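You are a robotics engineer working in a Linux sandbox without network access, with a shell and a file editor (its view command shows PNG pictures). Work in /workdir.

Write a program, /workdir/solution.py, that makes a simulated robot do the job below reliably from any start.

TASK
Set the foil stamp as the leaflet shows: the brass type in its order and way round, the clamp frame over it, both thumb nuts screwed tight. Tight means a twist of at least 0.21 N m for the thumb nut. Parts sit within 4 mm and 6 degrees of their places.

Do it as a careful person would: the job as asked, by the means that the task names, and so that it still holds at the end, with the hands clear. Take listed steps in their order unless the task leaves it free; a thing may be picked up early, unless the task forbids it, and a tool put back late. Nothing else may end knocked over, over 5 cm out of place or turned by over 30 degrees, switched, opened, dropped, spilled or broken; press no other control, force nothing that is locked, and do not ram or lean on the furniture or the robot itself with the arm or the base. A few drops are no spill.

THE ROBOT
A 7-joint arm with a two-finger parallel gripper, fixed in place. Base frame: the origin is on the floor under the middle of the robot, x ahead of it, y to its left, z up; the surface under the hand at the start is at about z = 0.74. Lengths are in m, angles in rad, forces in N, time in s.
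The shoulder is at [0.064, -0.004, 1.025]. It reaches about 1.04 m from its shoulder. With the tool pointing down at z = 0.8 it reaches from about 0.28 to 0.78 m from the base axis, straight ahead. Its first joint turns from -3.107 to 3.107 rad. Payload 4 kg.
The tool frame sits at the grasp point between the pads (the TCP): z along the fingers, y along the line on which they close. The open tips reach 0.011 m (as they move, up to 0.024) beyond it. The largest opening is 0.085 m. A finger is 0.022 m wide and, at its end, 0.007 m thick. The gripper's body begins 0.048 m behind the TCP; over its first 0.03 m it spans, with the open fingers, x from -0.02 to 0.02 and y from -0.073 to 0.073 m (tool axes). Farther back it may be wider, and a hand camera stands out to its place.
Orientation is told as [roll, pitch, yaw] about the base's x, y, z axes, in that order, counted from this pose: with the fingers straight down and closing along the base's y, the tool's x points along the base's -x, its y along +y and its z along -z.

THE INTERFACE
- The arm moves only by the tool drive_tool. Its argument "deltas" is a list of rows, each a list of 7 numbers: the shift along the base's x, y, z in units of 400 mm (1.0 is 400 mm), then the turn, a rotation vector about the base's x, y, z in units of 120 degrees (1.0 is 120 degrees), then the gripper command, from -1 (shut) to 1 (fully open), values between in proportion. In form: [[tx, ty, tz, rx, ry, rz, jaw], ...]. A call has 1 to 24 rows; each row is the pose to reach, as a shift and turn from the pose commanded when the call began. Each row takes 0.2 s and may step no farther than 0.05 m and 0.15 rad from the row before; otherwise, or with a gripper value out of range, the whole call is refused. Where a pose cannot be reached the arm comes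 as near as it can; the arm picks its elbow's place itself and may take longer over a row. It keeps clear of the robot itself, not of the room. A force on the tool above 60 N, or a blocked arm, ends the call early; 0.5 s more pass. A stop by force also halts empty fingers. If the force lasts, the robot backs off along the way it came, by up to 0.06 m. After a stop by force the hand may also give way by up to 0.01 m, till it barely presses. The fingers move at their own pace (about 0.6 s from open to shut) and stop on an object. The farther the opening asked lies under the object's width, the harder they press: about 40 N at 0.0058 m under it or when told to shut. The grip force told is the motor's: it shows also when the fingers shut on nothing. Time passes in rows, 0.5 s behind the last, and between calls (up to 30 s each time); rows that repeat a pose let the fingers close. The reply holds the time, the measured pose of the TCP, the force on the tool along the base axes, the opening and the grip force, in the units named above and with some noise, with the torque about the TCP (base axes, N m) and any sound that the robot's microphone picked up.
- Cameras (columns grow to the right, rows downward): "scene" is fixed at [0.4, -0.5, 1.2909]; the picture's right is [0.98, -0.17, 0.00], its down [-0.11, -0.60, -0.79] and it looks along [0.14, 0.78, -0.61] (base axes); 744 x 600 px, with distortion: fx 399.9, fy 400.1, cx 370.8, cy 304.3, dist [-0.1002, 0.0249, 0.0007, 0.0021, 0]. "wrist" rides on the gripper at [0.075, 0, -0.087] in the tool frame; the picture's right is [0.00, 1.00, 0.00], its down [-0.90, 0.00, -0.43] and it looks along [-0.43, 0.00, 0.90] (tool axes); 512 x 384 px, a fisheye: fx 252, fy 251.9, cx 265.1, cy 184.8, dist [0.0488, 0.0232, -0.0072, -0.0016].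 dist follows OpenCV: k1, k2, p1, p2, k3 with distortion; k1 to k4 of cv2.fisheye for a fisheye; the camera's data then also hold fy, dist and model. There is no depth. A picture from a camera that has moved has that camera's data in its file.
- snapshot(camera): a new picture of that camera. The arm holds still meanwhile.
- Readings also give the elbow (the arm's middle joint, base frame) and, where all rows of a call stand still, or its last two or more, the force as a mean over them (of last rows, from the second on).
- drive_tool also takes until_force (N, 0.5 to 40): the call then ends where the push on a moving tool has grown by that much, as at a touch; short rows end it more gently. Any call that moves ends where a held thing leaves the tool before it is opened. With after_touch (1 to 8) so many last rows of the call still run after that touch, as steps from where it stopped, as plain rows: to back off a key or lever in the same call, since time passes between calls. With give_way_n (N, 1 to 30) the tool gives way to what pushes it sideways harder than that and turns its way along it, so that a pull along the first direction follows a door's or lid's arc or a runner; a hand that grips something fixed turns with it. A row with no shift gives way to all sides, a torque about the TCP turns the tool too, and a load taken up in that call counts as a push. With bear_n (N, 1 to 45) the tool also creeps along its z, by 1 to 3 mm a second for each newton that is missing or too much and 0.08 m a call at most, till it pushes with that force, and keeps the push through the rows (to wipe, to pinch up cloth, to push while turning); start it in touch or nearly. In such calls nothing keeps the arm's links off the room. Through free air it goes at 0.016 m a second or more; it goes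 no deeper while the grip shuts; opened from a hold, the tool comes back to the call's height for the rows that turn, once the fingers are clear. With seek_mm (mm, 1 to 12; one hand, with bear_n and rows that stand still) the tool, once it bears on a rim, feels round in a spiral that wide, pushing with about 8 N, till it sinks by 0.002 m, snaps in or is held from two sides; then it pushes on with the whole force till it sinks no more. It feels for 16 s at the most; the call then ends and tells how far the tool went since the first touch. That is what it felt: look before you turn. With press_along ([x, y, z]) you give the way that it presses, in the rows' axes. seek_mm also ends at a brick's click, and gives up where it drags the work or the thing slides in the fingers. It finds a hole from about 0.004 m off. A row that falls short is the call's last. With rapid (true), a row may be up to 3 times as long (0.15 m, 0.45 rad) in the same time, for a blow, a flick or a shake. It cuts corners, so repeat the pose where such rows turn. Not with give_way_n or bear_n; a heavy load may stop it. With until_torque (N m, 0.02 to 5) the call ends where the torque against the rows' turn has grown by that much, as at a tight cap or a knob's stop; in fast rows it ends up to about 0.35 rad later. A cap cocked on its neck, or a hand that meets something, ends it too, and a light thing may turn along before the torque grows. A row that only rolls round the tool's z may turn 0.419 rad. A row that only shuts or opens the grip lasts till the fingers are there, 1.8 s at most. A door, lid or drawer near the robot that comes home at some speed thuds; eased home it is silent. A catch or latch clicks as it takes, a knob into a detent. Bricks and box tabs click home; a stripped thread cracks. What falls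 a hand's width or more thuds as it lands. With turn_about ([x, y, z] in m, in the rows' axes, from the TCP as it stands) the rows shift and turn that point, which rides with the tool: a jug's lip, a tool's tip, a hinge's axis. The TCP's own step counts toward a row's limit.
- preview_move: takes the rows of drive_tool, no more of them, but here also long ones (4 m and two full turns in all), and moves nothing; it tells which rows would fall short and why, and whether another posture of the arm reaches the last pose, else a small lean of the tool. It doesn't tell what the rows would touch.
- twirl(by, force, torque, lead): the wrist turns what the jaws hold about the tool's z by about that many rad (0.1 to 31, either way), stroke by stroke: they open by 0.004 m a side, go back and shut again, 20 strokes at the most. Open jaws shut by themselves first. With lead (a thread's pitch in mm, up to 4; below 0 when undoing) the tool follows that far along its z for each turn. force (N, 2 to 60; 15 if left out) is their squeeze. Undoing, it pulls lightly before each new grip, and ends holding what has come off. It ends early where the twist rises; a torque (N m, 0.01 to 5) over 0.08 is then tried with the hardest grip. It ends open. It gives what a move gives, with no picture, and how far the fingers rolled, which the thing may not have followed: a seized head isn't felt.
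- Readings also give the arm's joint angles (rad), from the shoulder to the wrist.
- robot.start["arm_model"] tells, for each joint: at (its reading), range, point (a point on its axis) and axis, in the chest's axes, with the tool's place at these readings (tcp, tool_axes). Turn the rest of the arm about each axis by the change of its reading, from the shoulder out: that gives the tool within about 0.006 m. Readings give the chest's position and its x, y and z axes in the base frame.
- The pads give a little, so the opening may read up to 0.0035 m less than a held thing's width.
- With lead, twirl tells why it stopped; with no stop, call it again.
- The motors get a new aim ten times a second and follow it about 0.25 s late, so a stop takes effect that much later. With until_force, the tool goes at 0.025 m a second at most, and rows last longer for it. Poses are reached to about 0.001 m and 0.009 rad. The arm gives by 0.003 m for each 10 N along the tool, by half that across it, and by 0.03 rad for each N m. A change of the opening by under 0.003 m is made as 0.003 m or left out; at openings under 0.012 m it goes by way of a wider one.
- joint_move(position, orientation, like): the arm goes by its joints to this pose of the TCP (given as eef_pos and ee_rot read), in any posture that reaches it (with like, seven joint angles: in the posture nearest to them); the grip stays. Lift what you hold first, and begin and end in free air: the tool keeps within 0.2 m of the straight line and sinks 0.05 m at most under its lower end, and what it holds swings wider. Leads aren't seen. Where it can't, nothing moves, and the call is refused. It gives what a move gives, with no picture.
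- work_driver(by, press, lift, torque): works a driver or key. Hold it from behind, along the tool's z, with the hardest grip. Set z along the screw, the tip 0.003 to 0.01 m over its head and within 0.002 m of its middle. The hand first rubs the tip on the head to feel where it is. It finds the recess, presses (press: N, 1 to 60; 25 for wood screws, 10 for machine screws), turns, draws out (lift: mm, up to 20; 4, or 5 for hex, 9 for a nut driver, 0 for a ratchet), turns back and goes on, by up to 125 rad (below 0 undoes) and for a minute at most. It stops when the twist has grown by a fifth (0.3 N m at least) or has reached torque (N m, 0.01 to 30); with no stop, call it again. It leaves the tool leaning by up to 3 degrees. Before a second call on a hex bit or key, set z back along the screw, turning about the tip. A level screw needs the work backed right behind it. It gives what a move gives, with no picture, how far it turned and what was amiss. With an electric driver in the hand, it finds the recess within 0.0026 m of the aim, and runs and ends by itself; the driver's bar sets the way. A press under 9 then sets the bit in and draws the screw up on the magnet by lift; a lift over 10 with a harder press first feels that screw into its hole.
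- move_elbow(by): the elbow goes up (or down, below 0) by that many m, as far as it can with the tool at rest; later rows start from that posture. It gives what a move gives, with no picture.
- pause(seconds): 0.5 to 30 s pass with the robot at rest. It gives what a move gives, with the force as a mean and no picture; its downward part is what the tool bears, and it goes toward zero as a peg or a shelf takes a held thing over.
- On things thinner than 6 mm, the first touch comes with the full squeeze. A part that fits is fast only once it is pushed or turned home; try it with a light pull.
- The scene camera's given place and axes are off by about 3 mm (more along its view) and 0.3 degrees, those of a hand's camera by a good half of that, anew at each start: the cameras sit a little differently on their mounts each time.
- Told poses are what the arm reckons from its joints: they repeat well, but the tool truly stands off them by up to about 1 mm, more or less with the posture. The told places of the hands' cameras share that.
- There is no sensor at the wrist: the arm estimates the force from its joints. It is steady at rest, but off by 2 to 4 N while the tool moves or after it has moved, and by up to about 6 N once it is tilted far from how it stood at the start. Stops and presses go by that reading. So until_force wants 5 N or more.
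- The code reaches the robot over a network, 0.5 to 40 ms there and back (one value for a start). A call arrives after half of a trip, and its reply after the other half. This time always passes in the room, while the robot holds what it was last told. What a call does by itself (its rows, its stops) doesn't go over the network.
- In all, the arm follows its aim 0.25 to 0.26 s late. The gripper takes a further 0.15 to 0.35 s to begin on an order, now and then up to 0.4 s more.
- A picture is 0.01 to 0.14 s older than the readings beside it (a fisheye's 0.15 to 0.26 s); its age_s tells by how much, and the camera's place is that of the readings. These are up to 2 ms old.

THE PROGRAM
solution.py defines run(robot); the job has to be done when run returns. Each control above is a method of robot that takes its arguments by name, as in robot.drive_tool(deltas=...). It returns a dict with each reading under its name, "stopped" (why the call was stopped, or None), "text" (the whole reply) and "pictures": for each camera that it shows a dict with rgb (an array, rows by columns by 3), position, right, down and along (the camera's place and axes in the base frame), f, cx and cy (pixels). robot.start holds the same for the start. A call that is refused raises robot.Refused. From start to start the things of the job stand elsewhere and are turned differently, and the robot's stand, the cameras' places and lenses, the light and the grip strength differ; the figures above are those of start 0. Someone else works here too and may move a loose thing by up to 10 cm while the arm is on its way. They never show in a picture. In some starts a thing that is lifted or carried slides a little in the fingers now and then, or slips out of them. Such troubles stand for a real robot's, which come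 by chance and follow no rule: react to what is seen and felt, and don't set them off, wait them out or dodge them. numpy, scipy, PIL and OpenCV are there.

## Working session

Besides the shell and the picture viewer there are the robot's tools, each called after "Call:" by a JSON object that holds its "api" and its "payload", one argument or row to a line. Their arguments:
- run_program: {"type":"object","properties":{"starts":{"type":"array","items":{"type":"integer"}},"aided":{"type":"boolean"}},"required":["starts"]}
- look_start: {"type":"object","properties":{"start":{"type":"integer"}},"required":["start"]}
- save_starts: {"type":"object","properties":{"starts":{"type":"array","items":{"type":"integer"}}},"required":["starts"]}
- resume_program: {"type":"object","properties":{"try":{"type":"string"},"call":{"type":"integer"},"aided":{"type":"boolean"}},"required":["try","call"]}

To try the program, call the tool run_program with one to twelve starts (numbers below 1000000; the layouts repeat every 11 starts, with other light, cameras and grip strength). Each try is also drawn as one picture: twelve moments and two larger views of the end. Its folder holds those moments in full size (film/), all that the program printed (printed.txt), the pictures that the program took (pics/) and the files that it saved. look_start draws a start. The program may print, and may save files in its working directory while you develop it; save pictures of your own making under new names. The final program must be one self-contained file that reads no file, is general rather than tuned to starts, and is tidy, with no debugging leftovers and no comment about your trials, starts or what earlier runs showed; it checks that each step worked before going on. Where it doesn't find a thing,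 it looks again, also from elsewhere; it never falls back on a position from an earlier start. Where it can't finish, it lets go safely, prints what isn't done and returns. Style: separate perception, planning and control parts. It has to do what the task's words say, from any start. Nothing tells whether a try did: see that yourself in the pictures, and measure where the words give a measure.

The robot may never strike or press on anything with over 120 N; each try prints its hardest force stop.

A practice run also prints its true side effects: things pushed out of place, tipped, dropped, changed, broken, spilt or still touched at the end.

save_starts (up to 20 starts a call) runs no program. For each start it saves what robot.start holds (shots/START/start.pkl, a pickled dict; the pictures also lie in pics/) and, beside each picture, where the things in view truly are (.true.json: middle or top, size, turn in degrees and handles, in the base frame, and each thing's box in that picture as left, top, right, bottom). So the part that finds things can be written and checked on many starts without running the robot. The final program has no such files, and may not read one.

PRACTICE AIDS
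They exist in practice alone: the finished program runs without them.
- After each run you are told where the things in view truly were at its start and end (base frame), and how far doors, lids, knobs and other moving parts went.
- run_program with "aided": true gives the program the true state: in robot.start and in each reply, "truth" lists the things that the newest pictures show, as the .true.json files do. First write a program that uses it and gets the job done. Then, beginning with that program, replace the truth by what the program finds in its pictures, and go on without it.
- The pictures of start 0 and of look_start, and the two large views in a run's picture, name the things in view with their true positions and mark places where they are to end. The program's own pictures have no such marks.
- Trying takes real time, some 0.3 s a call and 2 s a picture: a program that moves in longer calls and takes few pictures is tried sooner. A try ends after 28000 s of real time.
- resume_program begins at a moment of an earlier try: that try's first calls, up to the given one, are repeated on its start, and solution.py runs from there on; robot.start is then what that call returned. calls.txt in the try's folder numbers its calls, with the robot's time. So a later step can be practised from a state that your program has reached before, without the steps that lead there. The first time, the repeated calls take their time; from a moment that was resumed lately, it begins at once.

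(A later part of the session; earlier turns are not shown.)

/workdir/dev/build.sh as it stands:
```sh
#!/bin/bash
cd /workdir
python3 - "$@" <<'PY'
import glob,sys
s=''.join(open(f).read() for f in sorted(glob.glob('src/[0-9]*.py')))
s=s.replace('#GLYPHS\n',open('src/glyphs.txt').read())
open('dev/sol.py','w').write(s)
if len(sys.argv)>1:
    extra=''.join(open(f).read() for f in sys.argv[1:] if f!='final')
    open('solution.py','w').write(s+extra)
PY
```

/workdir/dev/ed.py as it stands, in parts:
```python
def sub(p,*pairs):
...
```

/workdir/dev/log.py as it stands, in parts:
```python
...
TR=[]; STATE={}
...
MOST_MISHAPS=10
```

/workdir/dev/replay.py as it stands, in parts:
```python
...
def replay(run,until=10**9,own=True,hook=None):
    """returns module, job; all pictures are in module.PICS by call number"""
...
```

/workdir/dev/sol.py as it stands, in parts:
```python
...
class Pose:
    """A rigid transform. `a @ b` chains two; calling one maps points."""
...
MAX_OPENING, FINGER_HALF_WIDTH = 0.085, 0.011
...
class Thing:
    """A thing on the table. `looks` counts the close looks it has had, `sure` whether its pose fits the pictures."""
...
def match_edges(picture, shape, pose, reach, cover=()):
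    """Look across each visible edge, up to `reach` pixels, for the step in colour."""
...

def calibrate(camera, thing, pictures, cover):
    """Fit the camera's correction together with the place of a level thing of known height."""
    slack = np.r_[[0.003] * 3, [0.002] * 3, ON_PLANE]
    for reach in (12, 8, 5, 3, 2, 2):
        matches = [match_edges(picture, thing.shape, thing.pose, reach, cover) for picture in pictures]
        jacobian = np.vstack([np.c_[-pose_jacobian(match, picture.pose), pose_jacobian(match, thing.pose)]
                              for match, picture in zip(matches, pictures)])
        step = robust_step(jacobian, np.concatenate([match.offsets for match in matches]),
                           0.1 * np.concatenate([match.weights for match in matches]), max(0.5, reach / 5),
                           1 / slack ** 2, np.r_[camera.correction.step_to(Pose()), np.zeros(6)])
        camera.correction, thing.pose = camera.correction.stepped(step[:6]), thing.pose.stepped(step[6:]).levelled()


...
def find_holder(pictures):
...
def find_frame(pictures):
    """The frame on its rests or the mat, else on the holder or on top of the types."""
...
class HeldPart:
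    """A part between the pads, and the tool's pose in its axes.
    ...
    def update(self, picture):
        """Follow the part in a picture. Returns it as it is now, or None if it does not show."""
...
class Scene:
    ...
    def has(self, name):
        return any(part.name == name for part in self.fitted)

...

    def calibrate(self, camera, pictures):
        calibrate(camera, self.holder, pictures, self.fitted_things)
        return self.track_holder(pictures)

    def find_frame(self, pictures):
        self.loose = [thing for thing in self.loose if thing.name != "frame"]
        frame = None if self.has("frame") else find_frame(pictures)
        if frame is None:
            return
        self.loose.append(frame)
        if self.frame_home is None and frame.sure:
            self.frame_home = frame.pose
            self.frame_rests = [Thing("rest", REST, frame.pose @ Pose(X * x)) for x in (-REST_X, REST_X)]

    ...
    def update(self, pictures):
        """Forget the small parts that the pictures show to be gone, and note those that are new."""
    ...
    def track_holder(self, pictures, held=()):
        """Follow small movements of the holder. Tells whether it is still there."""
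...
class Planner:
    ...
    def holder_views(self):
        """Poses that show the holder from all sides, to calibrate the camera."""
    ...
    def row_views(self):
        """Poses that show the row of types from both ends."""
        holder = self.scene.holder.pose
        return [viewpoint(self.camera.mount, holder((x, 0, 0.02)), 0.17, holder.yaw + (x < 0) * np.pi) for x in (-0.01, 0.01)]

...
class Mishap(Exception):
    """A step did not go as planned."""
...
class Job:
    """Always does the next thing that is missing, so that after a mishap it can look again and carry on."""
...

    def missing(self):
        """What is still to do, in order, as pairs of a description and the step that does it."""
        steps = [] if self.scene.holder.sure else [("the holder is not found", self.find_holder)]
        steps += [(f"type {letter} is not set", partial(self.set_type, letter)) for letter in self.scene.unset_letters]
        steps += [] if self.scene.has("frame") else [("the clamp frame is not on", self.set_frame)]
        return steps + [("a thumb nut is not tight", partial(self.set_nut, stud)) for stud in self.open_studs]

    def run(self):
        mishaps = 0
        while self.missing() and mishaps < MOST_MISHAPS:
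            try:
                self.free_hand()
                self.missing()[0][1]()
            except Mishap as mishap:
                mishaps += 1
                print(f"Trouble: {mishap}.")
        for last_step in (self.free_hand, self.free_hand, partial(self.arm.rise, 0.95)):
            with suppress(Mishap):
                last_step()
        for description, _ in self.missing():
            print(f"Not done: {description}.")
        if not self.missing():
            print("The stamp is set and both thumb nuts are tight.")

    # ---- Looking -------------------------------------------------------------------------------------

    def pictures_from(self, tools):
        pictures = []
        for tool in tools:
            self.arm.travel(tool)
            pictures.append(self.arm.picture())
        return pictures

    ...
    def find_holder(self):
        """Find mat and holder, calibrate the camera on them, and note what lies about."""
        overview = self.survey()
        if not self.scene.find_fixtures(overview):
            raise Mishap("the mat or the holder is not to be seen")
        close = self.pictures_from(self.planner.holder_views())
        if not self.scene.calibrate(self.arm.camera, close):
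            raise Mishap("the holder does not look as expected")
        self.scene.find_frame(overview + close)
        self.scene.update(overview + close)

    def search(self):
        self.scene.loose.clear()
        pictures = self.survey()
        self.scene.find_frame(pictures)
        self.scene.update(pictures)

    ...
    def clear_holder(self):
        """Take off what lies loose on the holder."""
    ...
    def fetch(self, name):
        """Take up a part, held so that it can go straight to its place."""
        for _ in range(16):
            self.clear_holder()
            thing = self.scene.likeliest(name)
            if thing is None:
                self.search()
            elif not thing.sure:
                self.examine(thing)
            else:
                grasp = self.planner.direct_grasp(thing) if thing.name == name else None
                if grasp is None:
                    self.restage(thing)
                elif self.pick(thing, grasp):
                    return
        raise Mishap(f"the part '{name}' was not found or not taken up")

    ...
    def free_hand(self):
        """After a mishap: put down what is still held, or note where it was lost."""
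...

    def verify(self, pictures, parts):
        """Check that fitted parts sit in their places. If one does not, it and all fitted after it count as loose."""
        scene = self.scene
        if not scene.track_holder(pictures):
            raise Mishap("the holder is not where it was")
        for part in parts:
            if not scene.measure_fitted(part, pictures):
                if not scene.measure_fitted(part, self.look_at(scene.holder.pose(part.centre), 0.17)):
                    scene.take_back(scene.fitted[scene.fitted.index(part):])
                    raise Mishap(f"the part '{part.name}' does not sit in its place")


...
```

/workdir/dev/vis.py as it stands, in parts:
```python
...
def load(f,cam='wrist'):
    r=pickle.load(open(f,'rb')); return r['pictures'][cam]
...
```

```bash
cd /workdir && ls runs/023_start1009/pics | grep png | sed -n 80,112p | tr '\n' ' '; cat dev/replay.py | head -80; cat dev/rg.py; cat dev/log.py
```

```text
404_wrist.png 408_wrist.png 412_wrist.png 416_wrist.png 422_wrist.png 426_wrist.png 429_wrist.png 435_wrist.png 438_wrist.png 441_wrist.png 446_wrist.png 452_wrist.png 455_wrist.png 458_wrist.png 463_wrist.png 469_wrist.png 472_wrist.png 475_wrist.png 480_wrist.png 486_wrist.png 489_wrist.png 492_wrist.png 496_wrist.png 503_wrist.png 506_wrist.png 509_wrist.png 513_wrist.png 519_wrist.png 523_wrist.png 526_wrist.png 530_wrist.png 536_wrist.png 539_wrist.png import pickle, cv2, numpy as np, sys, glob, os, types
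def load_code(run=None):
    src=open(f'{run}/solution.py').read() if run else open('/workdir/dev/sol.py').read()+open('/workdir/dev/log.py').read()
    m=types.ModuleType('S'); sys.modules['S']=m; exec(compile(src,'S.py','exec'),m.__dict__); m.STATE['replay']=1; return m
class Stop(BaseException): pass
class Fake:
    class Refused(Exception): pass
    def __init__(s,run,until=10**9):
        s.run=run; s.log=pickle.load(open(run+'/log.pkl','rb')); s.i=0; s.until=until
        s.files=sorted(glob.glob(run+'/pics/*_wrist.png'),key=lambda f:int(os.path.basename(f).split('_')[0])); s.k=0; s.start=s.fill(s.log[0][2])
    def fill(s,r):
        if r['pictures']:
            r=dict(r); r['pictures']={'wrist':{**r['pictures']['wrist'],'rgb':cv2.imread(s.files[s.k])[...,::-1]}}; s.k+=1
        return r
    def __getattr__(s,name):
        def f(**k):
            s.i+=1
            if s.i>s.until or s.i>=len(s.log): raise Stop('end')
            n,kk,r=s.log[s.i]
            if n!=name: raise Stop(f'diverged at {s.i}: {name} vs {n}')
            if isinstance(r,str): raise s.Refused(r)
            return s.fill(r)
        return f
def replay(run,until=10**9,own=True,hook=None):
    """returns module, job; all pictures are in module.PICS by call number"""
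    m=load_code(run if own else None); m.PICS={}
    f=m.Arm.picture
    def picture(a):
        p=f(a); m.PICS[m.STATE['rec'].n]=p; return p
    m.Arm.picture=picture
    if hook: hook(m)
    try: m.run(Fake(run,until))
    except Stop as e: m.tr(e)
    return m,m.STATE['job']
import sys,re
from replay import *
run=sys.argv[1]; m,j=replay(run,own=False); old=open(run+'/trace.txt').read().split('\n')
open('/tmp/rg_%s.txt'%os.path.basename(run),'w').write('\n'.join(m.TR))
def sup(T,key): return [float(x) for l in T if key in l for x in re.findall(r'sup (\S+)',l)]
def err(T,key): return np.abs(np.array([np.array(x.split(),float) for l in T if key in l for x in re.findall(r'err\[([^\]]*)\]',l)]+[[0,0,0]])).max(axis=0)
print(os.path.basename(run),m.TR[-1],'/',old[-2])
for key in ('examine nut','confirm nut','look_in_hand nut'): print('  ',key,sup(old,key),err(old,key),'->',sup(m.TR,key),err(m.TR,key))
print('  ',[l.split()[3:5] for l in old if 'measure_nut' in l],[l.split()[3:5] for l in m.TR if 'measure_nut' in l])


# ---- development only: recorder and trace ----
import pickle, time as _time, traceback as _tb
np.set_printoptions(suppress=True,precision=2,linewidth=200)
TR=[]; STATE={}
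def tr(*a):
    rec=STATE.get('rec'); TR.append(f"[{rec.n if rec else 0} t={rec.t if rec else 0:.0f}] "+' '.join(str(x) for x in a))
def _pack(r):
    r=dict(r); r['pictures']={k:{**v,'rgb':None} for k,v in r.get('pictures',{}).items() if k=='wrist'}
    return r
class Recorder:
    def __init__(s,robot):
        s.robot=robot; s.start=robot.start; s.Refused=robot.Refused; s.log=[('start',{},_pack(robot.start))]; s.n=0; s.t=0; s.truth=robot.start.get('truth')
    def __getattr__(s,name):
        def f(**k):
            if s.n>1000: raise RuntimeError('dev cap on calls')
            try: r=getattr(s.robot,name)(**k)
            except s.robot.Refused as e:
                s.log.append((name,k,str(e))); raise
            s.log.append((name,k,_pack(r) if name=='snapshot' else {**r,'pictures':{}})); s.n+=1; s.t=r.get('time',s.t)
            if name=='snapshot': s.truth=r.get('truth')
            if r.get('stopped') and 'until_force' not in k and name!='twirl': tr('STOP',name,r['stopped'])
            for key in r:
                if 'sound' in key or 'hear' in key: tr('SOUND',r[key])
            if name in('move_elbow','joint_move') or 'seek_mm' in k: tr(name,'seek' if 'seek_mm' in k else '',r['joint angles'],r['stopped'])
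            return r
        return f
def _true(name,pose,shape):
    t=STATE['rec'].truth
    if not t: return ''
    c=pose(shape.centre+(Z*.00135 if name in WORD or name=='brass' else 0)); key={'frame':'frame','nut':'nut','brass':'brass'}.get(name,f'brass {name.lower()} ')
    t=[x for x in t if key in x['name']]
    if not t: return 'notruth'
    t=min(t,key=lambda x:norm(c-x['centre']))
    return f"err{np.round((c-t['centre'])*1e3,1)} yaw{(np.degrees(pose.yaw)-t['yaw']+90)%180-90 if name!='nut' else 0:.1f} tilt{np.degrees(pose.tilt):.0f}/{t['tilt']}"
def _th(t): return f"{t.name}{'' if t.sure else '?'}({t.centre[0]*1e3:.0f},{t.centre[1]*1e3:.0f}{',t%d'%np.degrees(t.pose.tilt) if t.pose.tilt>.01 else ''})"
def _wrap(owner,name,after,before=None):
    g=owner if isinstance(owner,dict) else None
    f=g[name] if g else getattr(owner,name)
    def w(*a,**k):
        pre=before(*a,**k) if before else None
        try: r=f(*a,**k)
        except Mishap as e:
            if not getattr(e,'seen',0): tr('MISHAP',name,e); e.seen=1
            raise
        if after:
            m=after(r,pre,*a,**k)
            if m: tr(name,m)
        return r
    if g: g[name]=w
    else: setattr(owner,name,w)
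def _st(step): return "d[%.1f %.1f %.1f]r[%.1f %.1f %.1f]"%(*step[:3]*1e3,*np.degrees(step[3:]))
_wrap(Job,'find_holder',lambda r,p,j:f"holder {j.scene.holder.pose.p*1e3} {np.degrees(j.scene.holder.pose.yaw):.2f} {j.scene.holder.sure} cam {_st(Pose().step_to(j.arm.camera.correction))} "+' '.join(map(_th,j.scene.loose)))
_wrap(Job,'search',lambda r,p,j:' '.join(map(_th,j.scene.loose)))
_wrap(Job,'examine',lambda r,p,j,t:(f"{p} -> "+' '.join(_th(t)+_true(t.name,t.pose,t.shape) for t in j.scene.frames)) if t.name=='frame' else f"{p} -> {_th(t) if t in j.scene.loose else 'GONE'} {_true(t.name,t.pose,t.shape)}"+('' if t.sure and t in j.scene.loose else ' | '+' '.join(map(_th,j.scene.loose))),lambda j,t:_th(t))
_wrap(Scene,'confirm',lambda r,p,s,t,pic:f"{t.name} {r} {_st(p.step_to(t.pose))} sup {edge_support(t.shape,t.pose,[pic]):.2f} {_true(t.name,t.pose,t.shape)}",lambda s,t,pic:t.pose)
_wrap(Job,'pick',lambda r,p,j,t,g:f"{t.name} {r} lean {np.degrees(lean_of(j.arm.pose)):.0f} gap {j.arm.gap} grip {j.arm.reading['grasp_force']} q{j.arm.joints}")
_wrap(Job,'look_in_hand',lambda r,p,j:f"{r[1].name} {_st(p.inverse().step_to(j.held.hold.inverse()))} sup {edge_support(r[1].shape,r[1].pose,[r[0]]):.2f} {_true(r[1].name,r[1].pose,r[1].shape)}",lambda j:j.held.hold)
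_wrap(Scene,'track_holder',lambda r,p,s,ps,cover=():f"{r} {_st(p.step_to(s.holder.pose))} sup {edge_support(HOLDER,s.holder.pose,ps,list(cover)+s.loose+s.fitted_things):.2f}",lambda s,*a:s.holder.pose)
_wrap(Arm,'lower',lambda r,p,a,t,**k:f"{r*1e3:.1f} {_st(t.step_to(a.pose))} F{a.reading['force']}")
_wrap(Arm,'twirl',lambda r,p,a,x,t,**k:f"{x} {t:.2f} -> {r} strokes {a.reading['strokes']} z {a.pose.p[2]:.4f} {a.reading['stopped']}")
_wrap(Scene,'measure_fitted',lambda r,p,s,n,ps:f"{n.name} {r} {(n.pose.p-(type_place(n.name).p if n.name in WORD else 0))[:2]*1e3}")
_wrap(Scene,'measure_nut',lambda r,p,s,st,ps:f"{r} {s.nut_on(st).pose.p[2]*1e3 if s.nut_on(st) else None} "+str([(t['foot_top_z'],t['yaw']) for t in STATE['rec'].truth or [] if 'nut' in t['name']]))
_wrap(Job,'put_down',lambda r,p,j,rest:f"at {rest.p*1e3} tilt {np.degrees(rest.tilt):.0f}")
_wrap(Planner,'can_place',lambda r,p,pl,t,g:None if r else f"ease {pl.ease(t):.2f} "+str([(_th(x),round(hand_gap(t,g.width,x)*1e3,1)) for x in pl.scene.things if hand_gap(t,g.width,x)<.003]))
for _n in ('fetch','restage','set_type','set_frame','set_nut','free_hand','sink','verify','sight_holder'): _wrap(Job,_n,None)
for _n in ('travel','settle','call'): _wrap(Arm,_n,None)
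def run(robot):
    rec=STATE['rec']=Recorder(robot); t0=_time.process_time()
    try:
        STATE['job']=job=Job(rec); job.run()
    except Exception:
        tr(_tb.format_exc()); print(_tb.format_exc()[-600:])
    finally:
        tr('cpu',round(_time.process_time()-t0))
        if not STATE.get('replay'):
            open('trace.txt','w').write('\n'.join(TR)+'\n'); pickle.dump(rec.log,open('log.pkl','wb'))

MOST_MISHAPS=10
```

```bash
cd /workdir && cat > /tmp/m.py <<'E'
import cv2,sys,numpy as np
run=sys.argv[1]; ims=[cv2.imread(f'/workdir/runs/{run}/pics/{int(n):03d}_wrist.png') for n in sys.argv[2:]]
for im,n in zip(ims,sys.argv[2:]): cv2.putText(im,n,(20,30),0,0.8,(0,0,255),2)
while len(ims)%3: ims.append(ims[0]*0)
cv2.imwrite('/tmp/m.png',np.vstack([np.hstack(ims[i:i+3]) for i in range(0,len(ims),3)]))
E
cp /tmp/m.py dev/m.py; python3 /tmp/m.py 023_start1009 412 416 422 426 429 435; cat runs/023_start1009/pics/426_wrist.json
```

```text
{"position": [0.5866, -0.076, 0.8954], "right": [-1.0, -0.0028, -0.0004], "down": [-0.0027, 0.9023, 0.4311], "along": [-0.0009, 0.4311, -0.9023], "f": 252.0, "cx": 265.1, "cy": 184.8, "fy": 251.9, "dist": [0.0488, 0.0232, -0.0072, -0.0016], "model": "fisheye", "age_s": 0.215}
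```

View /tmp/m.png

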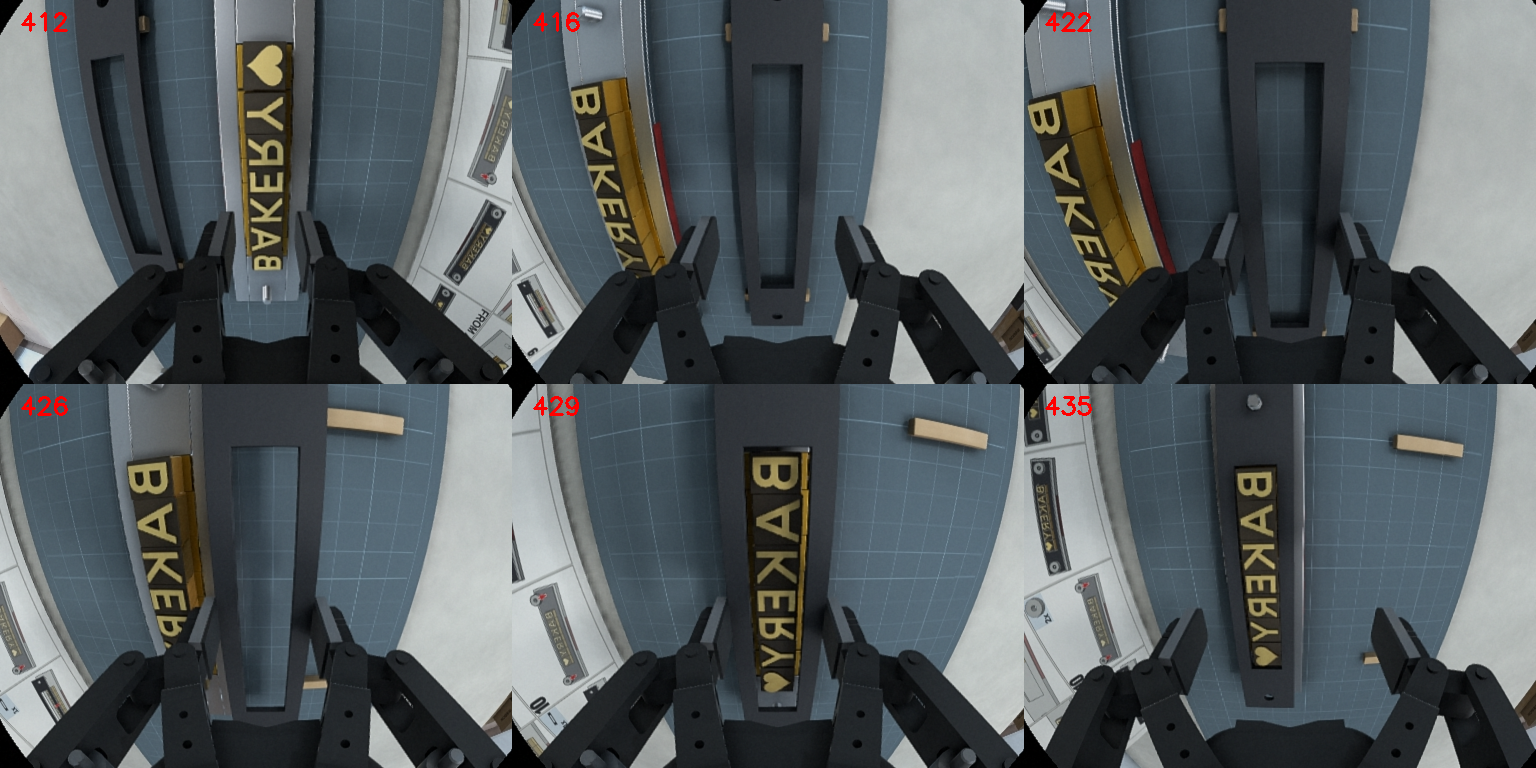

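```bash
cd /workdir && python3 /tmp/m.py 023_start1009 438 441 446 452 455 463; for n in 446 463 480 496 513 530; do cat runs/023_start1009/pics/${n}_wrist.json | cut -c1-140; echo; done
```

```text
{"position": [0.6828, -0.0821, 0.9131], "right": [-0.9995, -0.0128, 0.0281], "down": [0.0021, 0.8795, 0.4759], "along": [-0.0308, 0.4757, -0

{"position": [0.6771, -0.0846, 0.9114], "right": [-0.9999, -0.008, -0.0138], "down": [-0.0137, 0.872, 0.4893], "along": [0.0082, 0.4895, -0.

{"position": [0.6771, -0.0839, 0.912], "right": [-0.9998, -0.0084, -0.0194], "down": [-0.0167, 0.8735, 0.4864], "along": [0.0128, 0.4866, -0

{"position": [0.6764, -0.0835, 0.9124], "right": [-0.9998, -0.0071, -0.0183], "down": [-0.0151, 0.8746, 0.4846], "along": [0.0126, 0.4848, -

{"position": [0.6767, -0.0841, 0.9124], "right": [-0.9996, -0.0105, -0.0256], "down": [-0.0217, 0.8719, 0.4893], "along": [0.0171, 0.4897, -

{"position": [0.6776, -0.0833, 0.912], "right": [-0.9998, -0.006, -0.0208], "down": [-0.0153, 0.8738, 0.4862], "along": [0.0152, 0.4864, -0.
```

View /tmp/m.png

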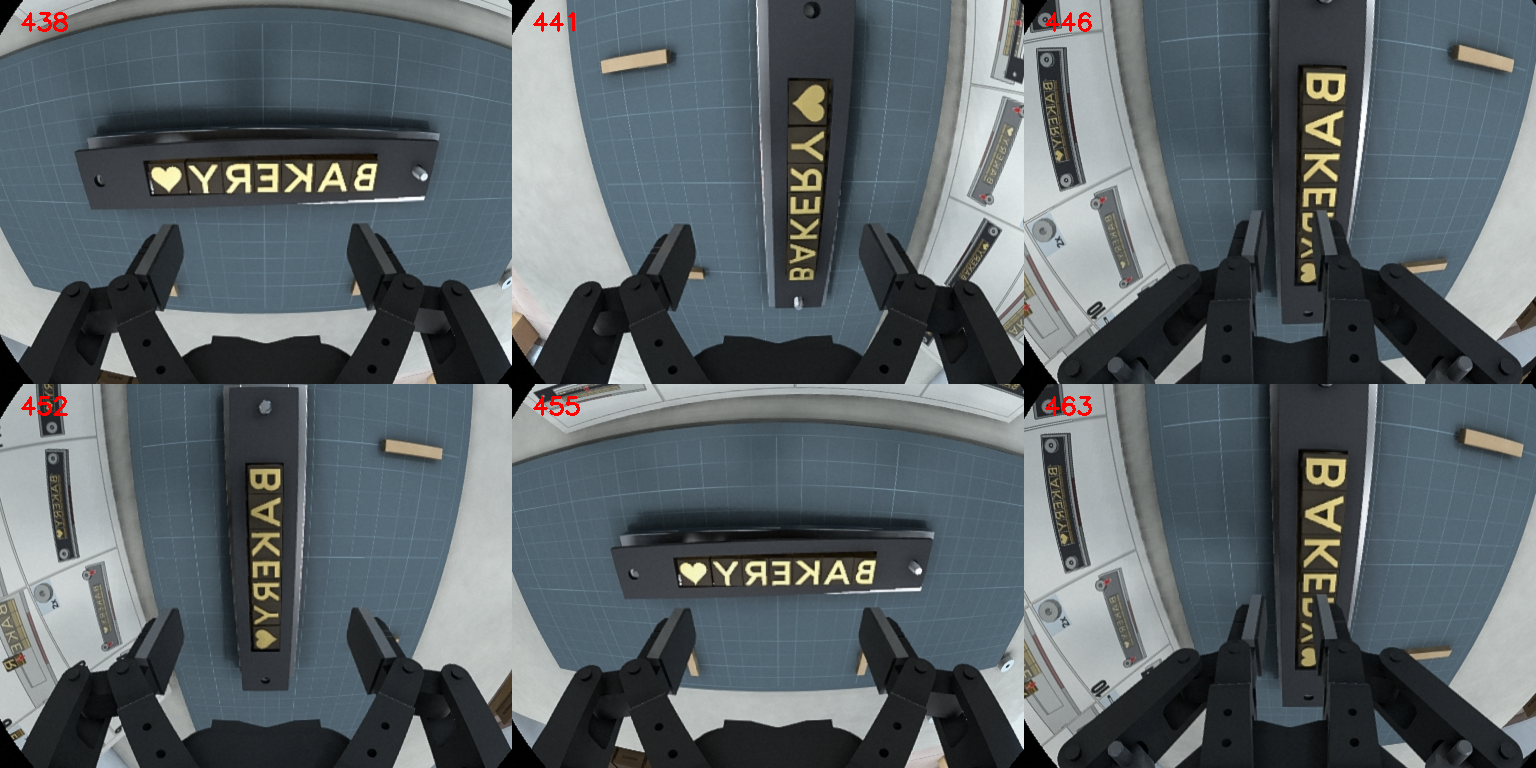

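```bash
cd /workdir && for n in 408 412 416 422 426 429 435 438 441; do echo -n "$n "; cat runs/023_start1009/pics/${n}_wrist.json | cut -c1-150; echo; done; ls runs/023_start1009/film; cat dev/chaos.py; cat dev/chk.py
```

```text
408 {"position": [0.6416, -0.0603, 0.9207], "right": [-1.0, 0.0003, 0.0039], "down": [0.002, 0.9013, 0.433], "along": [-0.0034, 0.433, -0.9013], "f": 252.

412 {"position": [0.6409, 0.061, 0.9207], "right": [1.0, -0.0055, 0.0024], "down": [-0.0059, -0.9013, 0.4332], "along": [-0.0003, -0.4332, -0.9013], "f": 

416 {"position": [0.5362, -0.0741, 0.9001], "right": [-1.0, -0.0044, -0.0059], "down": [-0.0064, 0.9048, 0.4258], "along": [0.0034, 0.4258, -0.9048], "f":

422 {"position": [0.5372, -0.0749, 0.8624], "right": [-1.0, -0.0035, 0.0046], "down": [-0.0012, 0.9032, 0.429], "along": [-0.0056, 0.429, -0.9032], "f": 2

426 {"position": [0.5866, -0.076, 0.8954], "right": [-1.0, -0.0028, -0.0004], "down": [-0.0027, 0.9023, 0.4311], "along": [-0.0009, 0.4311, -0.9023], "f":

429 {"position": [0.6417, -0.0755, 0.8953], "right": [-1.0, -0.0026, -0.0005], "down": [-0.0026, 0.9023, 0.431], "along": [-0.0006, 0.431, -0.9023], "f": 

435 {"position": [0.6393, -0.0841, 0.9307], "right": [-1.0, 0.0032, -0.0017], "down": [0.0023, 0.9029, 0.4299], "along": [0.0029, 0.4299, -0.9029], "f": 2

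438 {"position": [0.7243, -0.0003, 0.9307], "right": [-0.0009, -1.0, 0.0039], "down": [-0.9033, 0.0025, 0.429], "along": [-0.429, -0.0032, -0.9033], "f": 

441 {"position": [0.6408, 0.084, 0.9296], "right": [1.0, -0.0046, -0.0038], "down": [-0.0024, -0.899, 0.4379], "along": [-0.0055, -0.4378, -0.899], "f": 2

00_0s.png
01_45s.png
02_91s.png
03_116s.png
04_173s.png
05_239s.png
06_329s.png
07_456s.png
08_641s.png
09_751s.png
10_910s.png
11_1019s.png

# ---- development only: let go of held parts on the way over the holder, to exercise the recovery ----
MOST_MISHAPS=6
CH=dict(per_row=.14,frame=.25,most=2)
_drive=Arm.drive
def _chaos(a,path,**o):
    j=STATE.get('job')
    if 'rng' not in STATE: STATE['rng']=np.random.default_rng(int(a.robot.start['pictures']['wrist']['cx']*1000)+int(a.robot.start['pictures']['wrist']['f']*10)); STATE['drops']=[]
    r=STATE['rng']
    if j and j.held and a.opening==0 and not o and len(path)>3 and j.scene.holder.covers(path[-1].p,.01) and norm((path[-1].p-a.pose.p)[:2])>.02:
        n=j.held.thing.name; d=STATE['drops']
        over=[i for i in range(1,len(path)) if j.scene.holder.covers(path[i].p,.008) and norm((path[i].p-path[i-1].p)[:2])>.001]
        if over and n!='B' and n not in d and len(d)<CH['most'] and r.random()<CH.get(n,CH['per_row']*len(over)):
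            d.append(n); k=int(r.choice(over)); first=max(0,k-10)
            if first and not _drive(a,path[:first]): return False
            origin=a.pose; wide=2*(j.held.width+.014)/MAX_OPENING-1
            rows=[[*(p.p-origin.p)/.4,*turn_vector(p.R@origin.R.T)/np.radians(120),wide if i>=k else -1] for i,p in enumerate(path) if first<=i<k+3]
            a.reading=a.call('drive_tool',deltas=np.array(rows).tolist())
            tr('CHAOS drop',n,j.scene.holder.pose.local(path[k].p)*1e3)
            a.opening=j.held.width+.014; _drive(a,[a.pose.shifted(Z*.03)]); a.opening=0; _drive(a,[a.pose])
            a.reading={**a.reading,'stopped':'chaos'}
            return False
    return _drive(a,path,**o)
Arm.drive=_chaos
import sys,glob,re,os
for d in sorted(glob.glob('runs/%s_*'%sys.argv[1])):
    t=open(d+'/trace.txt').read().split('\n')
    mish=[l for l in t if 'MISHAP' in l]
    print('==',os.path.basename(d),t[-2],'| searches',sum(' search ' in l for l in t),'restage',sum(' put_down ' in l and 'MISHAP' not in l for l in t),'confirmF',sum(bool(re.search(r'confirm \w+ False',l)) for l in t),'hop',sum(bool(re.search(r'lower (\d+\.\d)',l)) and float(re.search(r'lower (\d+\.\d)',l)[1])>2.5 for l in t),'fitF',sum(bool(re.search(r'measure_\w+ (\w+ )?False',l)) for l in t),'trackF',sum('track_holder False' in l for l in t))
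    for l in mish: print('   ',l[:110])
    tw=[re.search(r'twirl 1 0.23 -> \((\S+), (\w+)\)',l) for l in t]
    print('    proof',[(m[1],m[2]) for m in tw if m])
```

```bash
cd /workdir && cat > solution.py <<'E'
import numpy as np
def show(r,tag):
    print(tag,{k:r[k] for k in ('time','eef_pos','ee_rot','force','finger_gap','grasp_force','stopped') if k in r})
    for t in r.get('truth') or []:
        if 'frame' in t['name'] or 'holder' in t['name']: print('   ',t['name'],t['centre'],t['yaw'],t.get('tilt'))
def run(robot):
    show(robot.start,'start'); print(robot.start.get('text','')[:600])
    show(robot.snapshot(camera='wrist'),'snap')
    show(robot.snapshot(camera='scene'),'snap')
    show(robot.drive_tool(deltas=[[0,0,0,0,0,0,-1]]),'close')
    show(robot.snapshot(camera='wrist'),'snap')
    show(robot.drive_tool(deltas=[[0,0,0.04,0,0,0,-1],[0,0,0.08,0,0,0,-1]]),'rise')
    show(robot.snapshot(camera='wrist'),'snap')
E
```

```text
(no output)
```

Call:
{"api": "resume_program", "payload": {
  "try": "023_start1009",
  "call": 387,
  "aided": true
}}

```text
start 1009: the program ran to its end; ended at 549 s after 6 calls; force stops 0; side effects: none; picture: runs/024_start1009/film.png
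truly, at the start (base frame, m): brass heart type middle [0.708, 0.058, 0.76], turned 147.0 degrees; brass y type middle [0.676, 0.383, 0.752], turned 125.0 degrees; brass r type middle [0.58, -0.222, 0.76], turned -40.0 degrees; brass e type middle [0.488, 0.207, 0.76], turned -174.0 degrees; brass k type middle [0.704, -0.237, 0.76], turned 89.0 degrees; brass a type middle [0.735, -0.017, 0.76], turned 145.0 degrees; brass b type middle [0.602, 0.334, 0.76], turned 106.0 degrees; clamp frame middle [0.537, 0.0, 0.758], turned -90.0 degrees; thumb nut middle [0.474, -0.374, 0.746], turned -28.0 degrees; thumb nut middle [0.361, -0.273, 0.746], turned -57.0 degrees
truly, at the end (base frame, m): brass heart type middle [0.659, 0.066, 0.768], turned -89.0 degrees; brass y type middle [0.659, 0.039, 0.768], turned -90.0 degrees; brass r type middle [0.659, 0.017, 0.768], turned -90.0 degrees; brass e type middle [0.659, -0.003, 0.768], turned -90.0 degrees; brass k type middle [0.66, -0.023, 0.768], turned -90.0 degrees; brass a type middle [0.66, -0.047, 0.768], turned -90.0 degrees; brass b type middle [0.66, -0.07, 0.768], turned -90.0 degrees; clamp frame middle [0.66, 0.0, 0.773], turned -90.0 degrees; thumb nut middle [0.474, -0.374, 0.746], turned -28.0 degrees; thumb nut middle [0.361, -0.273, 0.746], turned -57.0 degrees; type holder middle [0.659, 0.0, 0.763], turned -90.0 degrees; type work board middle [0.622, 0.0, 0.748], turned -90.0 degrees; foil stamp leaflet middle [0.891, -0.01, 0.873], turned -88.0 degrees
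start {'time': 547.1, 'eef_pos': [0.6401, -0.0005, 0.8024], 'ee_rot': [0.007, -0.007, 1.572], 'force': [1.1, 0.1, -1.1], 'finger_gap': 0.0, 'grasp_force': 28.9, 'stopped': 'stopped in row 5: the held thing left the tool; the commanded pose is now the measured one'}
    clamp frame [0.66, 0.0, 0.773] -90.0 4
    type holder [0.659, 0.0, 0.763] -90.0 0
time: 547.1
eef_pos: [0.6401, -0.0005, 0.8024]
ee_rot: [0.007, -0.007, 1.572]
force: [1.1, 0.1, -1.1]
wrist_torque: [0.04, 0.07, 0.06]
finger_gap: 0.0
grasp_force: 28.9
joint angles: [0.26, 0.923, 0.524, 1.316, -0.489, 1.038, -1.227]
elbow: [0.3879, 0.081, 1.276]
joints allow a turn about the tool's z of: [2.094, -5.236]
chest position: [-0.0, -0.0001, 1.0247]
chest axes: [[1.0, 0.0, 0.0], [0.0, 1.0, 0.0], [0.0, 0.0, 1.0]]
stopped in row 5: the held thing left the tool; the commanded pose is now the measured one
snap {'stopped': None}
    clamp frame [0.66, 0.0, 0.773] -90.0 4
    type holder [0.659, 0.0, 0.763] -90.0 0
snap {'stopped': None}
    clamp frame [0.66, 0.0, 0.773] -90.0 4
    type holder [0.659, 0.0, 0.763] -90.0 0
close {'time': 547.9, 'eef_pos': [0.6403, -0.0006, 0.8031], 'ee_rot': [0.003, -0.007, 1.573], 'force': [-0.5, -0.9, -0.3], 'finger_gap': 0.0, 'grasp_force': 29.4, 'stopped': None}
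    clamp frame [0.66, 0.0, 0.773] -90.0 4
    type holder [0.659, 0.0, 0.763] -90.0 0
snap {'stopped': None}
    clamp frame [0.66, 0.0, 0.773] -90.0 4
    type holder [0.659, 0.0, 0.763] -90.0 0
rise {'time': 548.9, 'eef_pos': [0.6407, -0.0007, 0.835], 'ee_rot': [0.003, -0.007, 1.573], 'force': [1.3, -0.7, 0.0], 'finger_gap': 0.0, 'grasp_force': 29.7, 'stopped': None}
    clamp frame [0.66, 0.0, 0.773] -90.0 4
    type holder [0.659, 0.0, 0.763] -90.0 0
snap {'stopped': None}
    clamp frame [0.66, 0.0, 0.773] -90.0 4
    type holder [0.659, 0.0, 0.763] -90.0 0
```

```bash
cd /workdir && cat dev/ed.py && cat > /tmp/e15.py <<'E'
from ed import sub
sub('30_','def calibrate(camera, thing, pictures, cover):','def calibrate(camera, thing, pictures):',
 'match_edges(picture, thing.shape, thing.pose, reach, cover) for picture in pictures]\n        jacobian','match_edges(picture, thing.shape, thing.pose, reach) for picture in pictures]\n        jacobian')
sub('40_',('    def calibrate(self, camera, pictures):','    def find_frame(self, pictures):'),'')
sub('80_',('    def missing(self):','    # ---- Looking'),'''    def missing(self):
        """What is still to do, in order, as pairs of a description and the step that does it."""
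        steps = [(f"type {letter} is not set", partial(self.set_type, letter)) for letter in self.scene.unset_letters]
        steps += [] if self.scene.has("frame") else [("the clamp frame is not on", self.set_frame)]
        return steps + [("a thumb nut is not tight", partial(self.set_nut, stud)) for stud in self.open_studs]

    def run(self):
        for _ in range(MOST_MISHAPS):
            try:
                self.take_stock()
                while self.missing():
                    self.missing()[0][1]()
                print("The stamp is set and both thumb nuts are tight.")
                break
            except Mishap as mishap:
                print(f"Trouble: {mishap}.")
        for last_step in (self.free_hand, self.free_hand, partial(self.arm.rise, 0.95)):
            with suppress(Mishap):
                last_step()
        for description, _ in self.missing():
            print(f"Not done: {description}.")

    def take_stock(self):
        """At the start and after a mishap: get the hand free, and make sure of the holder and of what is on it."""
        scene = self.scene
        self.free_hand()
        self.arm.opening = MAX_OPENING
        if not scene.holder.sure or not scene.track_holder(self.pictures_from(self.planner.row_views())):
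            self.find_holder()
        self.check_row()

''',
('        close = self.pictures_from(self.planner.holder_views())','    def search(self):'),'''        close = self.pictures_from(self.planner.holder_views())
        if not self.scene.fitted:
            calibrate(self.arm.camera, self.scene.holder, close)
        self.scene.find_frame(overview + close)
        if not self.scene.track_holder(close):
            raise Mishap("the holder does not look as expected")
        self.scene.update(overview + close)

''',
'''        self.clear_holder()
        self.verify(self.pictures_from(self.planner.row_views()), scene.fitted)
        self.fetch("frame")''','''        self.check_row()
        self.fetch("frame")''',
'''    def verify(self, pictures, parts):''','''    def check_row(self):
        """Clear the holder of loose parts, and check the types as long as the frame does not hold them."""
        self.clear_holder()
        if self.scene.fitted and not self.scene.has("frame"):
            self.verify(self.pictures_from(self.planner.row_views()), self.scene.fitted)

    def verify(self, pictures, parts):''')
E
cd dev && python3 -c "import sys; sys.path.insert(0,'.'); import os; os.chdir('/workdir'); sys.path.insert(0,'dev'); exec(open('/tmp/e15.py').read())"; cd /workdir; sed -i "s/'verify','sight_holder')/'verify','sight_holder','take_stock','check_row')/" dev/log.py; dev/build.sh final dev/log.py; python3 -c "import ast;ast.parse(open('solution.py').read())"
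```

```text
def sub(p,*pairs):
    p=[f for f in __import__('glob').glob('/workdir/src/*')+__import__('glob').glob('/workdir/dev/*') if f.split('/')[-1].startswith(p)][0]
    s=open(p).read()
    for a,b in zip(pairs[::2],pairs[1::2]):
        if isinstance(a,tuple):
            assert s.count(a[0])==1,(p,a,s.count(a[0])); i=s.index(a[0]); j=s.index(a[1],i+1); s=s[:i]+b+s[j:]
        else:
            assert s.count(a)==1,(p,a,s.count(a)); s=s.replace(a,b)
    open(p,'w').write(s)
```

Call:
{"api": "run_program", "payload": {
  "starts": [1009],
  "aided": true
}}

```text
start 1009: the program ran to its end; ended at 1254 s after 605 calls; force stops 0; side effects: none; picture: runs/025_start1009/film.png
truly, at the start (base frame, m): brass heart type middle [0.708, 0.058, 0.76], turned 147.0 degrees; brass y type middle [0.676, 0.383, 0.752], turned 125.0 degrees; brass r type middle [0.58, -0.222, 0.76], turned -40.0 degrees; brass e type middle [0.488, 0.207, 0.76], turned -174.0 degrees; brass k type middle [0.704, -0.237, 0.76], turned 89.0 degrees; brass a type middle [0.735, -0.017, 0.76], turned 145.0 degrees; brass b type middle [0.602, 0.334, 0.76], turned 106.0 degrees; clamp frame middle [0.537, 0.0, 0.758], turned -90.0 degrees; thumb nut middle [0.474, -0.374, 0.746], turned -28.0 degrees; thumb nut middle [0.361, -0.273, 0.746], turned -57.0 degrees
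truly, at the end (base frame, m): brass heart type middle [0.642, 0.066, 0.768], turned -91.0 degrees; brass y type middle [0.643, 0.039, 0.768], turned -90.0 degrees; brass r type middle [0.642, 0.017, 0.768], turned -90.0 degrees; brass e type middle [0.641, -0.003, 0.768], turned -90.0 degrees; brass k type middle [0.641, -0.023, 0.768], turned -90.0 degrees; brass a type middle [0.641, -0.047, 0.768], turned -90.0 degrees; brass b type middle [0.641, -0.07, 0.768], turned -90.0 degrees; clamp frame middle [0.642, -0.001, 0.764], turned -90.0 degrees; thumb nut middle [0.642, 0.12, 0.772], turned -9.0 degrees; thumb nut middle [0.641, -0.12, 0.772], turned 159.0 degrees; type holder middle [0.642, 0.0, 0.763], turned -90.0 degrees; type work board middle [0.622, 0.0, 0.748], turned -90.0 degrees; foil stamp leaflet middle [0.891, -0.01, 0.873], turned -88.0 degrees
Trouble: the arm was stopped on its way (stopped in row 5: the held thing left the tool; the commanded pose is now the measured one).
The stamp is set and both thumb nuts are tight.
```

```bash
cd /workdir && cat > dev/state.py <<'E'
# usage: state.py run call -> /workdir/dev/state.pkl (program's knowledge at that call)
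import sys,pickle
from replay import *
m,j=replay(sys.argv[1],int(sys.argv[2]))
P=lambda p:p and (p.p,p.R)
def key(s):
    for d in ('TYPES','BLANKS'):
        for k,v in getattr(m,d).items():
            if v is s: return f"{d}['{k}']"
    return next(k for k in ('NUT','FRAME','REST','MAT','HOLDER') if getattr(m,k) is s)
T=lambda t:(t.name,key(t.shape),P(t.pose),t.sure,t.looks)
s=j.scene
st=dict(start=dict(j.arm.robot.start),mat=P(s.mat.pose),holder=P(s.holder.pose),loose=list(map(T,s.loose)),fitted=list(map(T,s.fitted)),rests=list(map(T,s.frame_rests)),home=P(s.frame_home),
 corr=P(j.arm.camera.correction),mounts=list(map(P,j.arm.camera.mounts)),opening=j.arm.opening,studs=j.open_studs,held=j.held and (T(j.held.thing),P(j.held.hold),j.held.width))
pickle.dump(st,open('/workdir/dev/state.pkl','wb')); print(m.TR[-3:]); print([t[0] for t in st['loose']],[t[0] for t in st['fitted']],st['held'] and st['held'][0][0])
E
cat > dev/resume.py <<'E'

# ---- development only: begin with the knowledge of an earlier try ----
_init=Job.__init__
def _resume(j,rec):
    st=pickle.load(open('/workdir/dev/state.pkl','rb')); now=rec.start; rec.start=st['start']; _init(j,rec); j.arm.reading=now if 'eef_pos' in now else rec.pause(seconds=.5)
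    P=lambda p:p and Pose(*p)
    T=lambda t:Thing(t[0],eval(t[1]),P(t[2]),t[3],t[4])
    s=j.scene; s.mat.pose=P(st['mat']); s.holder.pose=P(st['holder']); s.holder.sure=True
    s.loose=list(map(T,st['loose'])); s.fitted=list(map(T,st['fitted'])); s.frame_rests=list(map(T,st['rests'])); s.frame_home=P(st['home'])
    j.arm.camera.correction=P(st['corr']); j.arm.camera.mounts=list(map(P,st['mounts'])); j.arm.opening=st['opening']; j.open_studs=st['studs']
    if st['held']: j.held=HeldPart(T(st['held'][0]),P(st['held'][1]),st['held'][2])
Job.__init__=_resume
E
grep -n "frame" runs/025_start1009/trace.txt | cut -c1-150
```

```text
5:[42 t=69] find_holder holder [641.64   0.33 748.  ] -89.87 True cam d[0.4 -1.4 -1.4]r[-0.0 -0.0 0.1] frame(536,-0) heart?(708,58) A?(737,-16) brass?
17:[93 t=152] examine A?(737,-16) -> GONE err[25.1 72.9  0.2] yaw9.0 tilt0/0 | frame(536,-0) heart?(708,58) brass?(668,384) R?(581,-222) K?(704,-237) 
104:[371 t=527] confirm frame True d[0.8 0.0 -0.0]r[0.0 -0.0 -0.0] sup 0.86 err[-0.5  0.8  0.6] yaw0.1 tilt0/0
105:[376 t=532] look_in_hand frame d[-0.4 0.4 -0.0]r[-0.0 0.0 0.3] sup 0.76 err[-0.3  0.5  0.3] yaw0.2 tilt0/0
106:[377 t=534] pick frame True lean 0 gap 0.048 grip 36.4 q[0.265, 0.75, 0.415, 1.744, -0.422, 0.742, -1.206]
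107:[380 t=536] look_in_hand frame d[0.0 -0.2 0.2]r[0.0 0.2 -0.1] sup 0.75 err[-0.5  0.4 -0.2] yaw0.1 tilt0/0
109:[383 t=539] look_in_hand frame d[0.0 0.1 -0.7]r[-0.0 -0.1 -0.0] sup 0.73 err[-0.2  0.6 -0.6] yaw0.1 tilt0/0
112:[398 t=560] measure_fitted frame True [0.22 0.06]
```

```bash
cd /workdir && ./py dev/state.py runs/025_start1009 383 && dev/build.sh final dev/log.py dev/resume.py
```

```text
['[383 t=539] look_in_hand frame d[0.0 0.1 -0.7]r[-0.0 -0.1 -0.0] sup 0.73 err[-0.2  0.6 -0.6] yaw0.1 tilt0/0', '[383 t=539] cpu 26', '[383 t=539] end']
['nut', 'nut', 'nut'] ['B', 'A', 'K', 'E', 'R', 'Y', 'heart'] frame
```

Call:
{"api": "resume_program", "payload": {
  "try": "023_start1009",
  "call": 387,
  "aided": true
}}

```text
start 1009: the program ran to its end; ended at 1247 s after 206 calls; force stops 0; side effects: none; picture: runs/026_start1009/film.png
truly, at the start (base frame, m): brass heart type middle [0.708, 0.058, 0.76], turned 147.0 degrees; brass y type middle [0.676, 0.383, 0.752], turned 125.0 degrees; brass r type middle [0.58, -0.222, 0.76], turned -40.0 degrees; brass e type middle [0.488, 0.207, 0.76], turned -174.0 degrees; brass k type middle [0.704, -0.237, 0.76], turned 89.0 degrees; brass a type middle [0.735, -0.017, 0.76], turned 145.0 degrees; brass b type middle [0.602, 0.334, 0.76], turned 106.0 degrees; clamp frame middle [0.537, 0.0, 0.758], turned -90.0 degrees; thumb nut middle [0.474, -0.374, 0.746], turned -28.0 degrees; thumb nut middle [0.361, -0.273, 0.746], turned -57.0 degrees
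truly, at the end (base frame, m): brass heart type middle [0.642, 0.065, 0.768], turned -91.0 degrees; brass y type middle [0.642, 0.038, 0.768], turned -90.0 degrees; brass r type middle [0.642, 0.016, 0.768], turned -90.0 degrees; brass e type middle [0.642, -0.004, 0.768], turned -90.0 degrees; brass k type middle [0.642, -0.024, 0.768], turned -90.0 degrees; brass a type middle [0.641, -0.048, 0.768], turned -90.0 degrees; brass b type middle [0.642, -0.07, 0.768], turned -90.0 degrees; clamp frame middle [0.642, -0.001, 0.764], turned -91.0 degrees; thumb nut middle [0.642, -0.12, 0.772], turned 128.0 degrees; thumb nut middle [0.642, 0.12, 0.772], turned -141.0 degrees; type holder middle [0.642, 0.0, 0.763], turned -90.0 degrees; type work board middle [0.622, 0.0, 0.748], turned -90.0 degrees; foil stamp leaflet middle [0.891, -0.01, 0.873], turned -88.0 degrees
Trouble: the arm was stopped on its way (stopped in row 4: the held thing left the tool; the commanded pose is now the measured one).
The stamp is set and both thumb nuts are tight.
```

```bash
cd /workdir && cut -c1-200 runs/026_start1009/trace.txt | head -60
```

```text
[4 t=550] look_in_hand frame d[0.6 -0.0 0.0]r[0.0 -0.0 -0.3] sup 0.77 err[-1.1  0.2 -0.4] yaw0.1 tilt0/0
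[6 t=553] lower -0.3 d[0.1 -0.5 0.3]r[-0.0 -0.0 0.0] F[1.7, -0.8, 0.8]
[8 t=556] put_down at [536.5   -0.02 755.89] tilt 0
[15 t=566] track_holder True d[0.2 0.1 0.0]r[-0.0 -0.0 -0.1] sup 0.93
[23 t=582] track_holder True d[0.3 -0.1 0.0]r[-0.0 -0.0 -0.0] sup 0.93
[23 t=582] measure_fitted B True [-1.75  0.35]
[23 t=582] measure_fitted A True [-0.41 -0.54]
[23 t=582] measure_fitted K True [-1.07 -0.16]
[23 t=582] measure_fitted E True [-1.49  0.11]
[23 t=582] measure_fitted R True [-1.45 -0.08]
[23 t=582] measure_fitted Y True [-2.37 -0.41]
[23 t=582] measure_fitted heart True [-1.59 -0.16]
[31 t=597] track_holder True d[-0.7 -0.1 0.0]r[-0.0 -0.0 0.0] sup 0.95
[31 t=597] measure_fitted B True [-1.08  0.36]
[31 t=597] measure_fitted A True [-0.1  -0.51]
[31 t=597] measure_fitted K True [-0.27 -0.19]
[31 t=597] measure_fitted E True [-0.25  0.15]
[31 t=597] measure_fitted R True [-0.76 -0.07]
[31 t=597] measure_fitted Y True [-1.28 -0.42]
[31 t=597] measure_fitted heart True [-1.1  -0.19]
[39 t=610] move_elbow  [0.126, 0.618, 0.223, 1.689, -0.166, 0.857, -1.408] None
[41 t=611] examine frame?(537,-0) -> frame(537,-0)err[ 0.  -0.   1.1] yaw0.2 tilt0/0
[44 t=617] confirm frame True d[0.3 0.0 -0.0]r[0.0 0.0 -0.1] sup 0.83 err[0.  0.3 1.1] yaw0.1 tilt0/0
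[49 t=622] look_in_hand frame d[-0.2 0.4 -0.0]r[-0.0 -0.0 0.0] sup 0.76 err[-0.9  0.1  0.8] yaw0.2 tilt0/0
[50 t=623] pick frame True lean 0 gap 0.048 grip 36.0 q[0.124, 0.723, 0.195, 1.751, -0.209, 0.684, -1.382]
[51 t=624] STOP drive_tool stopped in row 4: the held thing left the tool; the commanded pose is now the measured one
[51 t=624] MISHAP travel the arm was stopped on its way (stopped in row 4: the held thing left the tool; the commanded pose is now the measured one)
[60 t=636] track_holder True d[0.5 0.2 0.0]r[-0.0 -0.0 0.0] sup 0.96
[68 t=652] track_holder True d[-0.2 0.1 0.0]r[-0.0 -0.0 0.0] sup 0.95
[68 t=652] measure_fitted B True [-1.01  0.35]
[68 t=652] measure_fitted A True [-0.16 -0.54]
[68 t=652] measure_fitted K True [-0.57 -0.22]
[68 t=652] measure_fitted E True [-0.85  0.13]
[68 t=652] measure_fitted R True [-0.74 -0.1 ]
[68 t=652] measure_fitted Y True [-1.38 -0.45]
[68 t=652] measure_fitted heart True [-1.11 -0.2 ]
[76 t=668] track_holder True d[0.1 0.0 0.0]r[-0.0 -0.0 -0.0] sup 0.91
[76 t=668] measure_fitted B True [-0.37  0.32]
[76 t=668] measure_fitted A True [ 0.3  -0.53]
[76 t=668] measure_fitted K True [-1.13 -0.18]
[76 t=668] measure_fitted E True [-1.07  0.16]
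[76 t=668] measure_fitted R True [-0.81 -0.02]
[76 t=668] measure_fitted Y True [-1.51 -0.38]
[76 t=668] measure_fitted heart True [-1.57 -0.2 ]
[85 t=680] examine frame?(558,-0) -> frame(540,0)err[-0.7  0.3  0.6] yaw0.2 tilt0/0
[88 t=685] confirm frame True d[0.1 0.3 -0.0]r[0.0 -0.0 0.0] sup 0.84 err[-1.   0.4  0.6] yaw0.2 tilt0/0
[93 t=691] look_in_hand frame d[0.1 0.3 -0.0]r[-0.0 0.0 0.1] sup 0.78 err[-1.   0.3 -0.6] yaw0.3 tilt0/0
[94 t=692] pick frame True lean 0 gap 0.048 grip 35.8 q[0.152, 0.737, 0.239, 1.724, -0.25, 0.716, -1.349]
[97 t=695] look_in_hand frame d[-0.0 -0.2 -0.0]r[0.0 0.4 -0.1] sup 0.76 err[ 0.  -0.   0.2] yaw0.3 tilt0/0
[97 t=695] track_holder True d[0.0 -0.5 0.0]r[0.0 -0.0 0.1] sup 0.98
[100 t=697] look_in_hand frame d[0.0 0.2 -1.0]r[0.0 0.3 0.0] sup 0.72 err[-0.1 -0.  -0.6] yaw0.3 tilt0/0
[106 t=706] lower 1.0 d[0.1 -0.2 -1.0]r[0.0 -0.2 0.5] F[0.5, 1.1, 2.4]
[115 t=719] track_holder True d[0.0 0.5 0.0]r[0.0 -0.0 -0.1] sup 0.95
[115 t=719] measure_fitted frame True [0.34 0.12]
[126 t=735] examine nut?(474,-374) -> nut(473,-373) err[-0.5  0.7  0.2] yaw0.0 tilt0/0
[129 t=740] confirm nut True d[0.1 0.1 0.0]r[0.0 -0.0 -0.0] sup 0.70 err[-0.4  0.9  0.2] yaw0.0 tilt0/0
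[134 t=744] look_in_hand nut d[-0.2 0.5 0.0]r[0.0 -0.0 -0.0] sup 0.87 err[-0.6  1.5  0.2] yaw0.0 tilt0/0
[135 t=746] pick nut True lean 0 gap 0.0281 grip 36.9 q[-0.588, 0.874, 0.265, 1.44, -0.267, 0.859, -0.635]
[139 t=754] look_in_hand nut d[0.1 -0.0 -0.1]r[0.0 0.0 0.0] sup 0.86 err[-0.1 -0.2 -0.5] yaw0.0 tilt0/0
[139 t=754] track_holder True d[-0.0 -0.1 -0.0]r[-0.0 0.0 -0.1] sup 0.97
```

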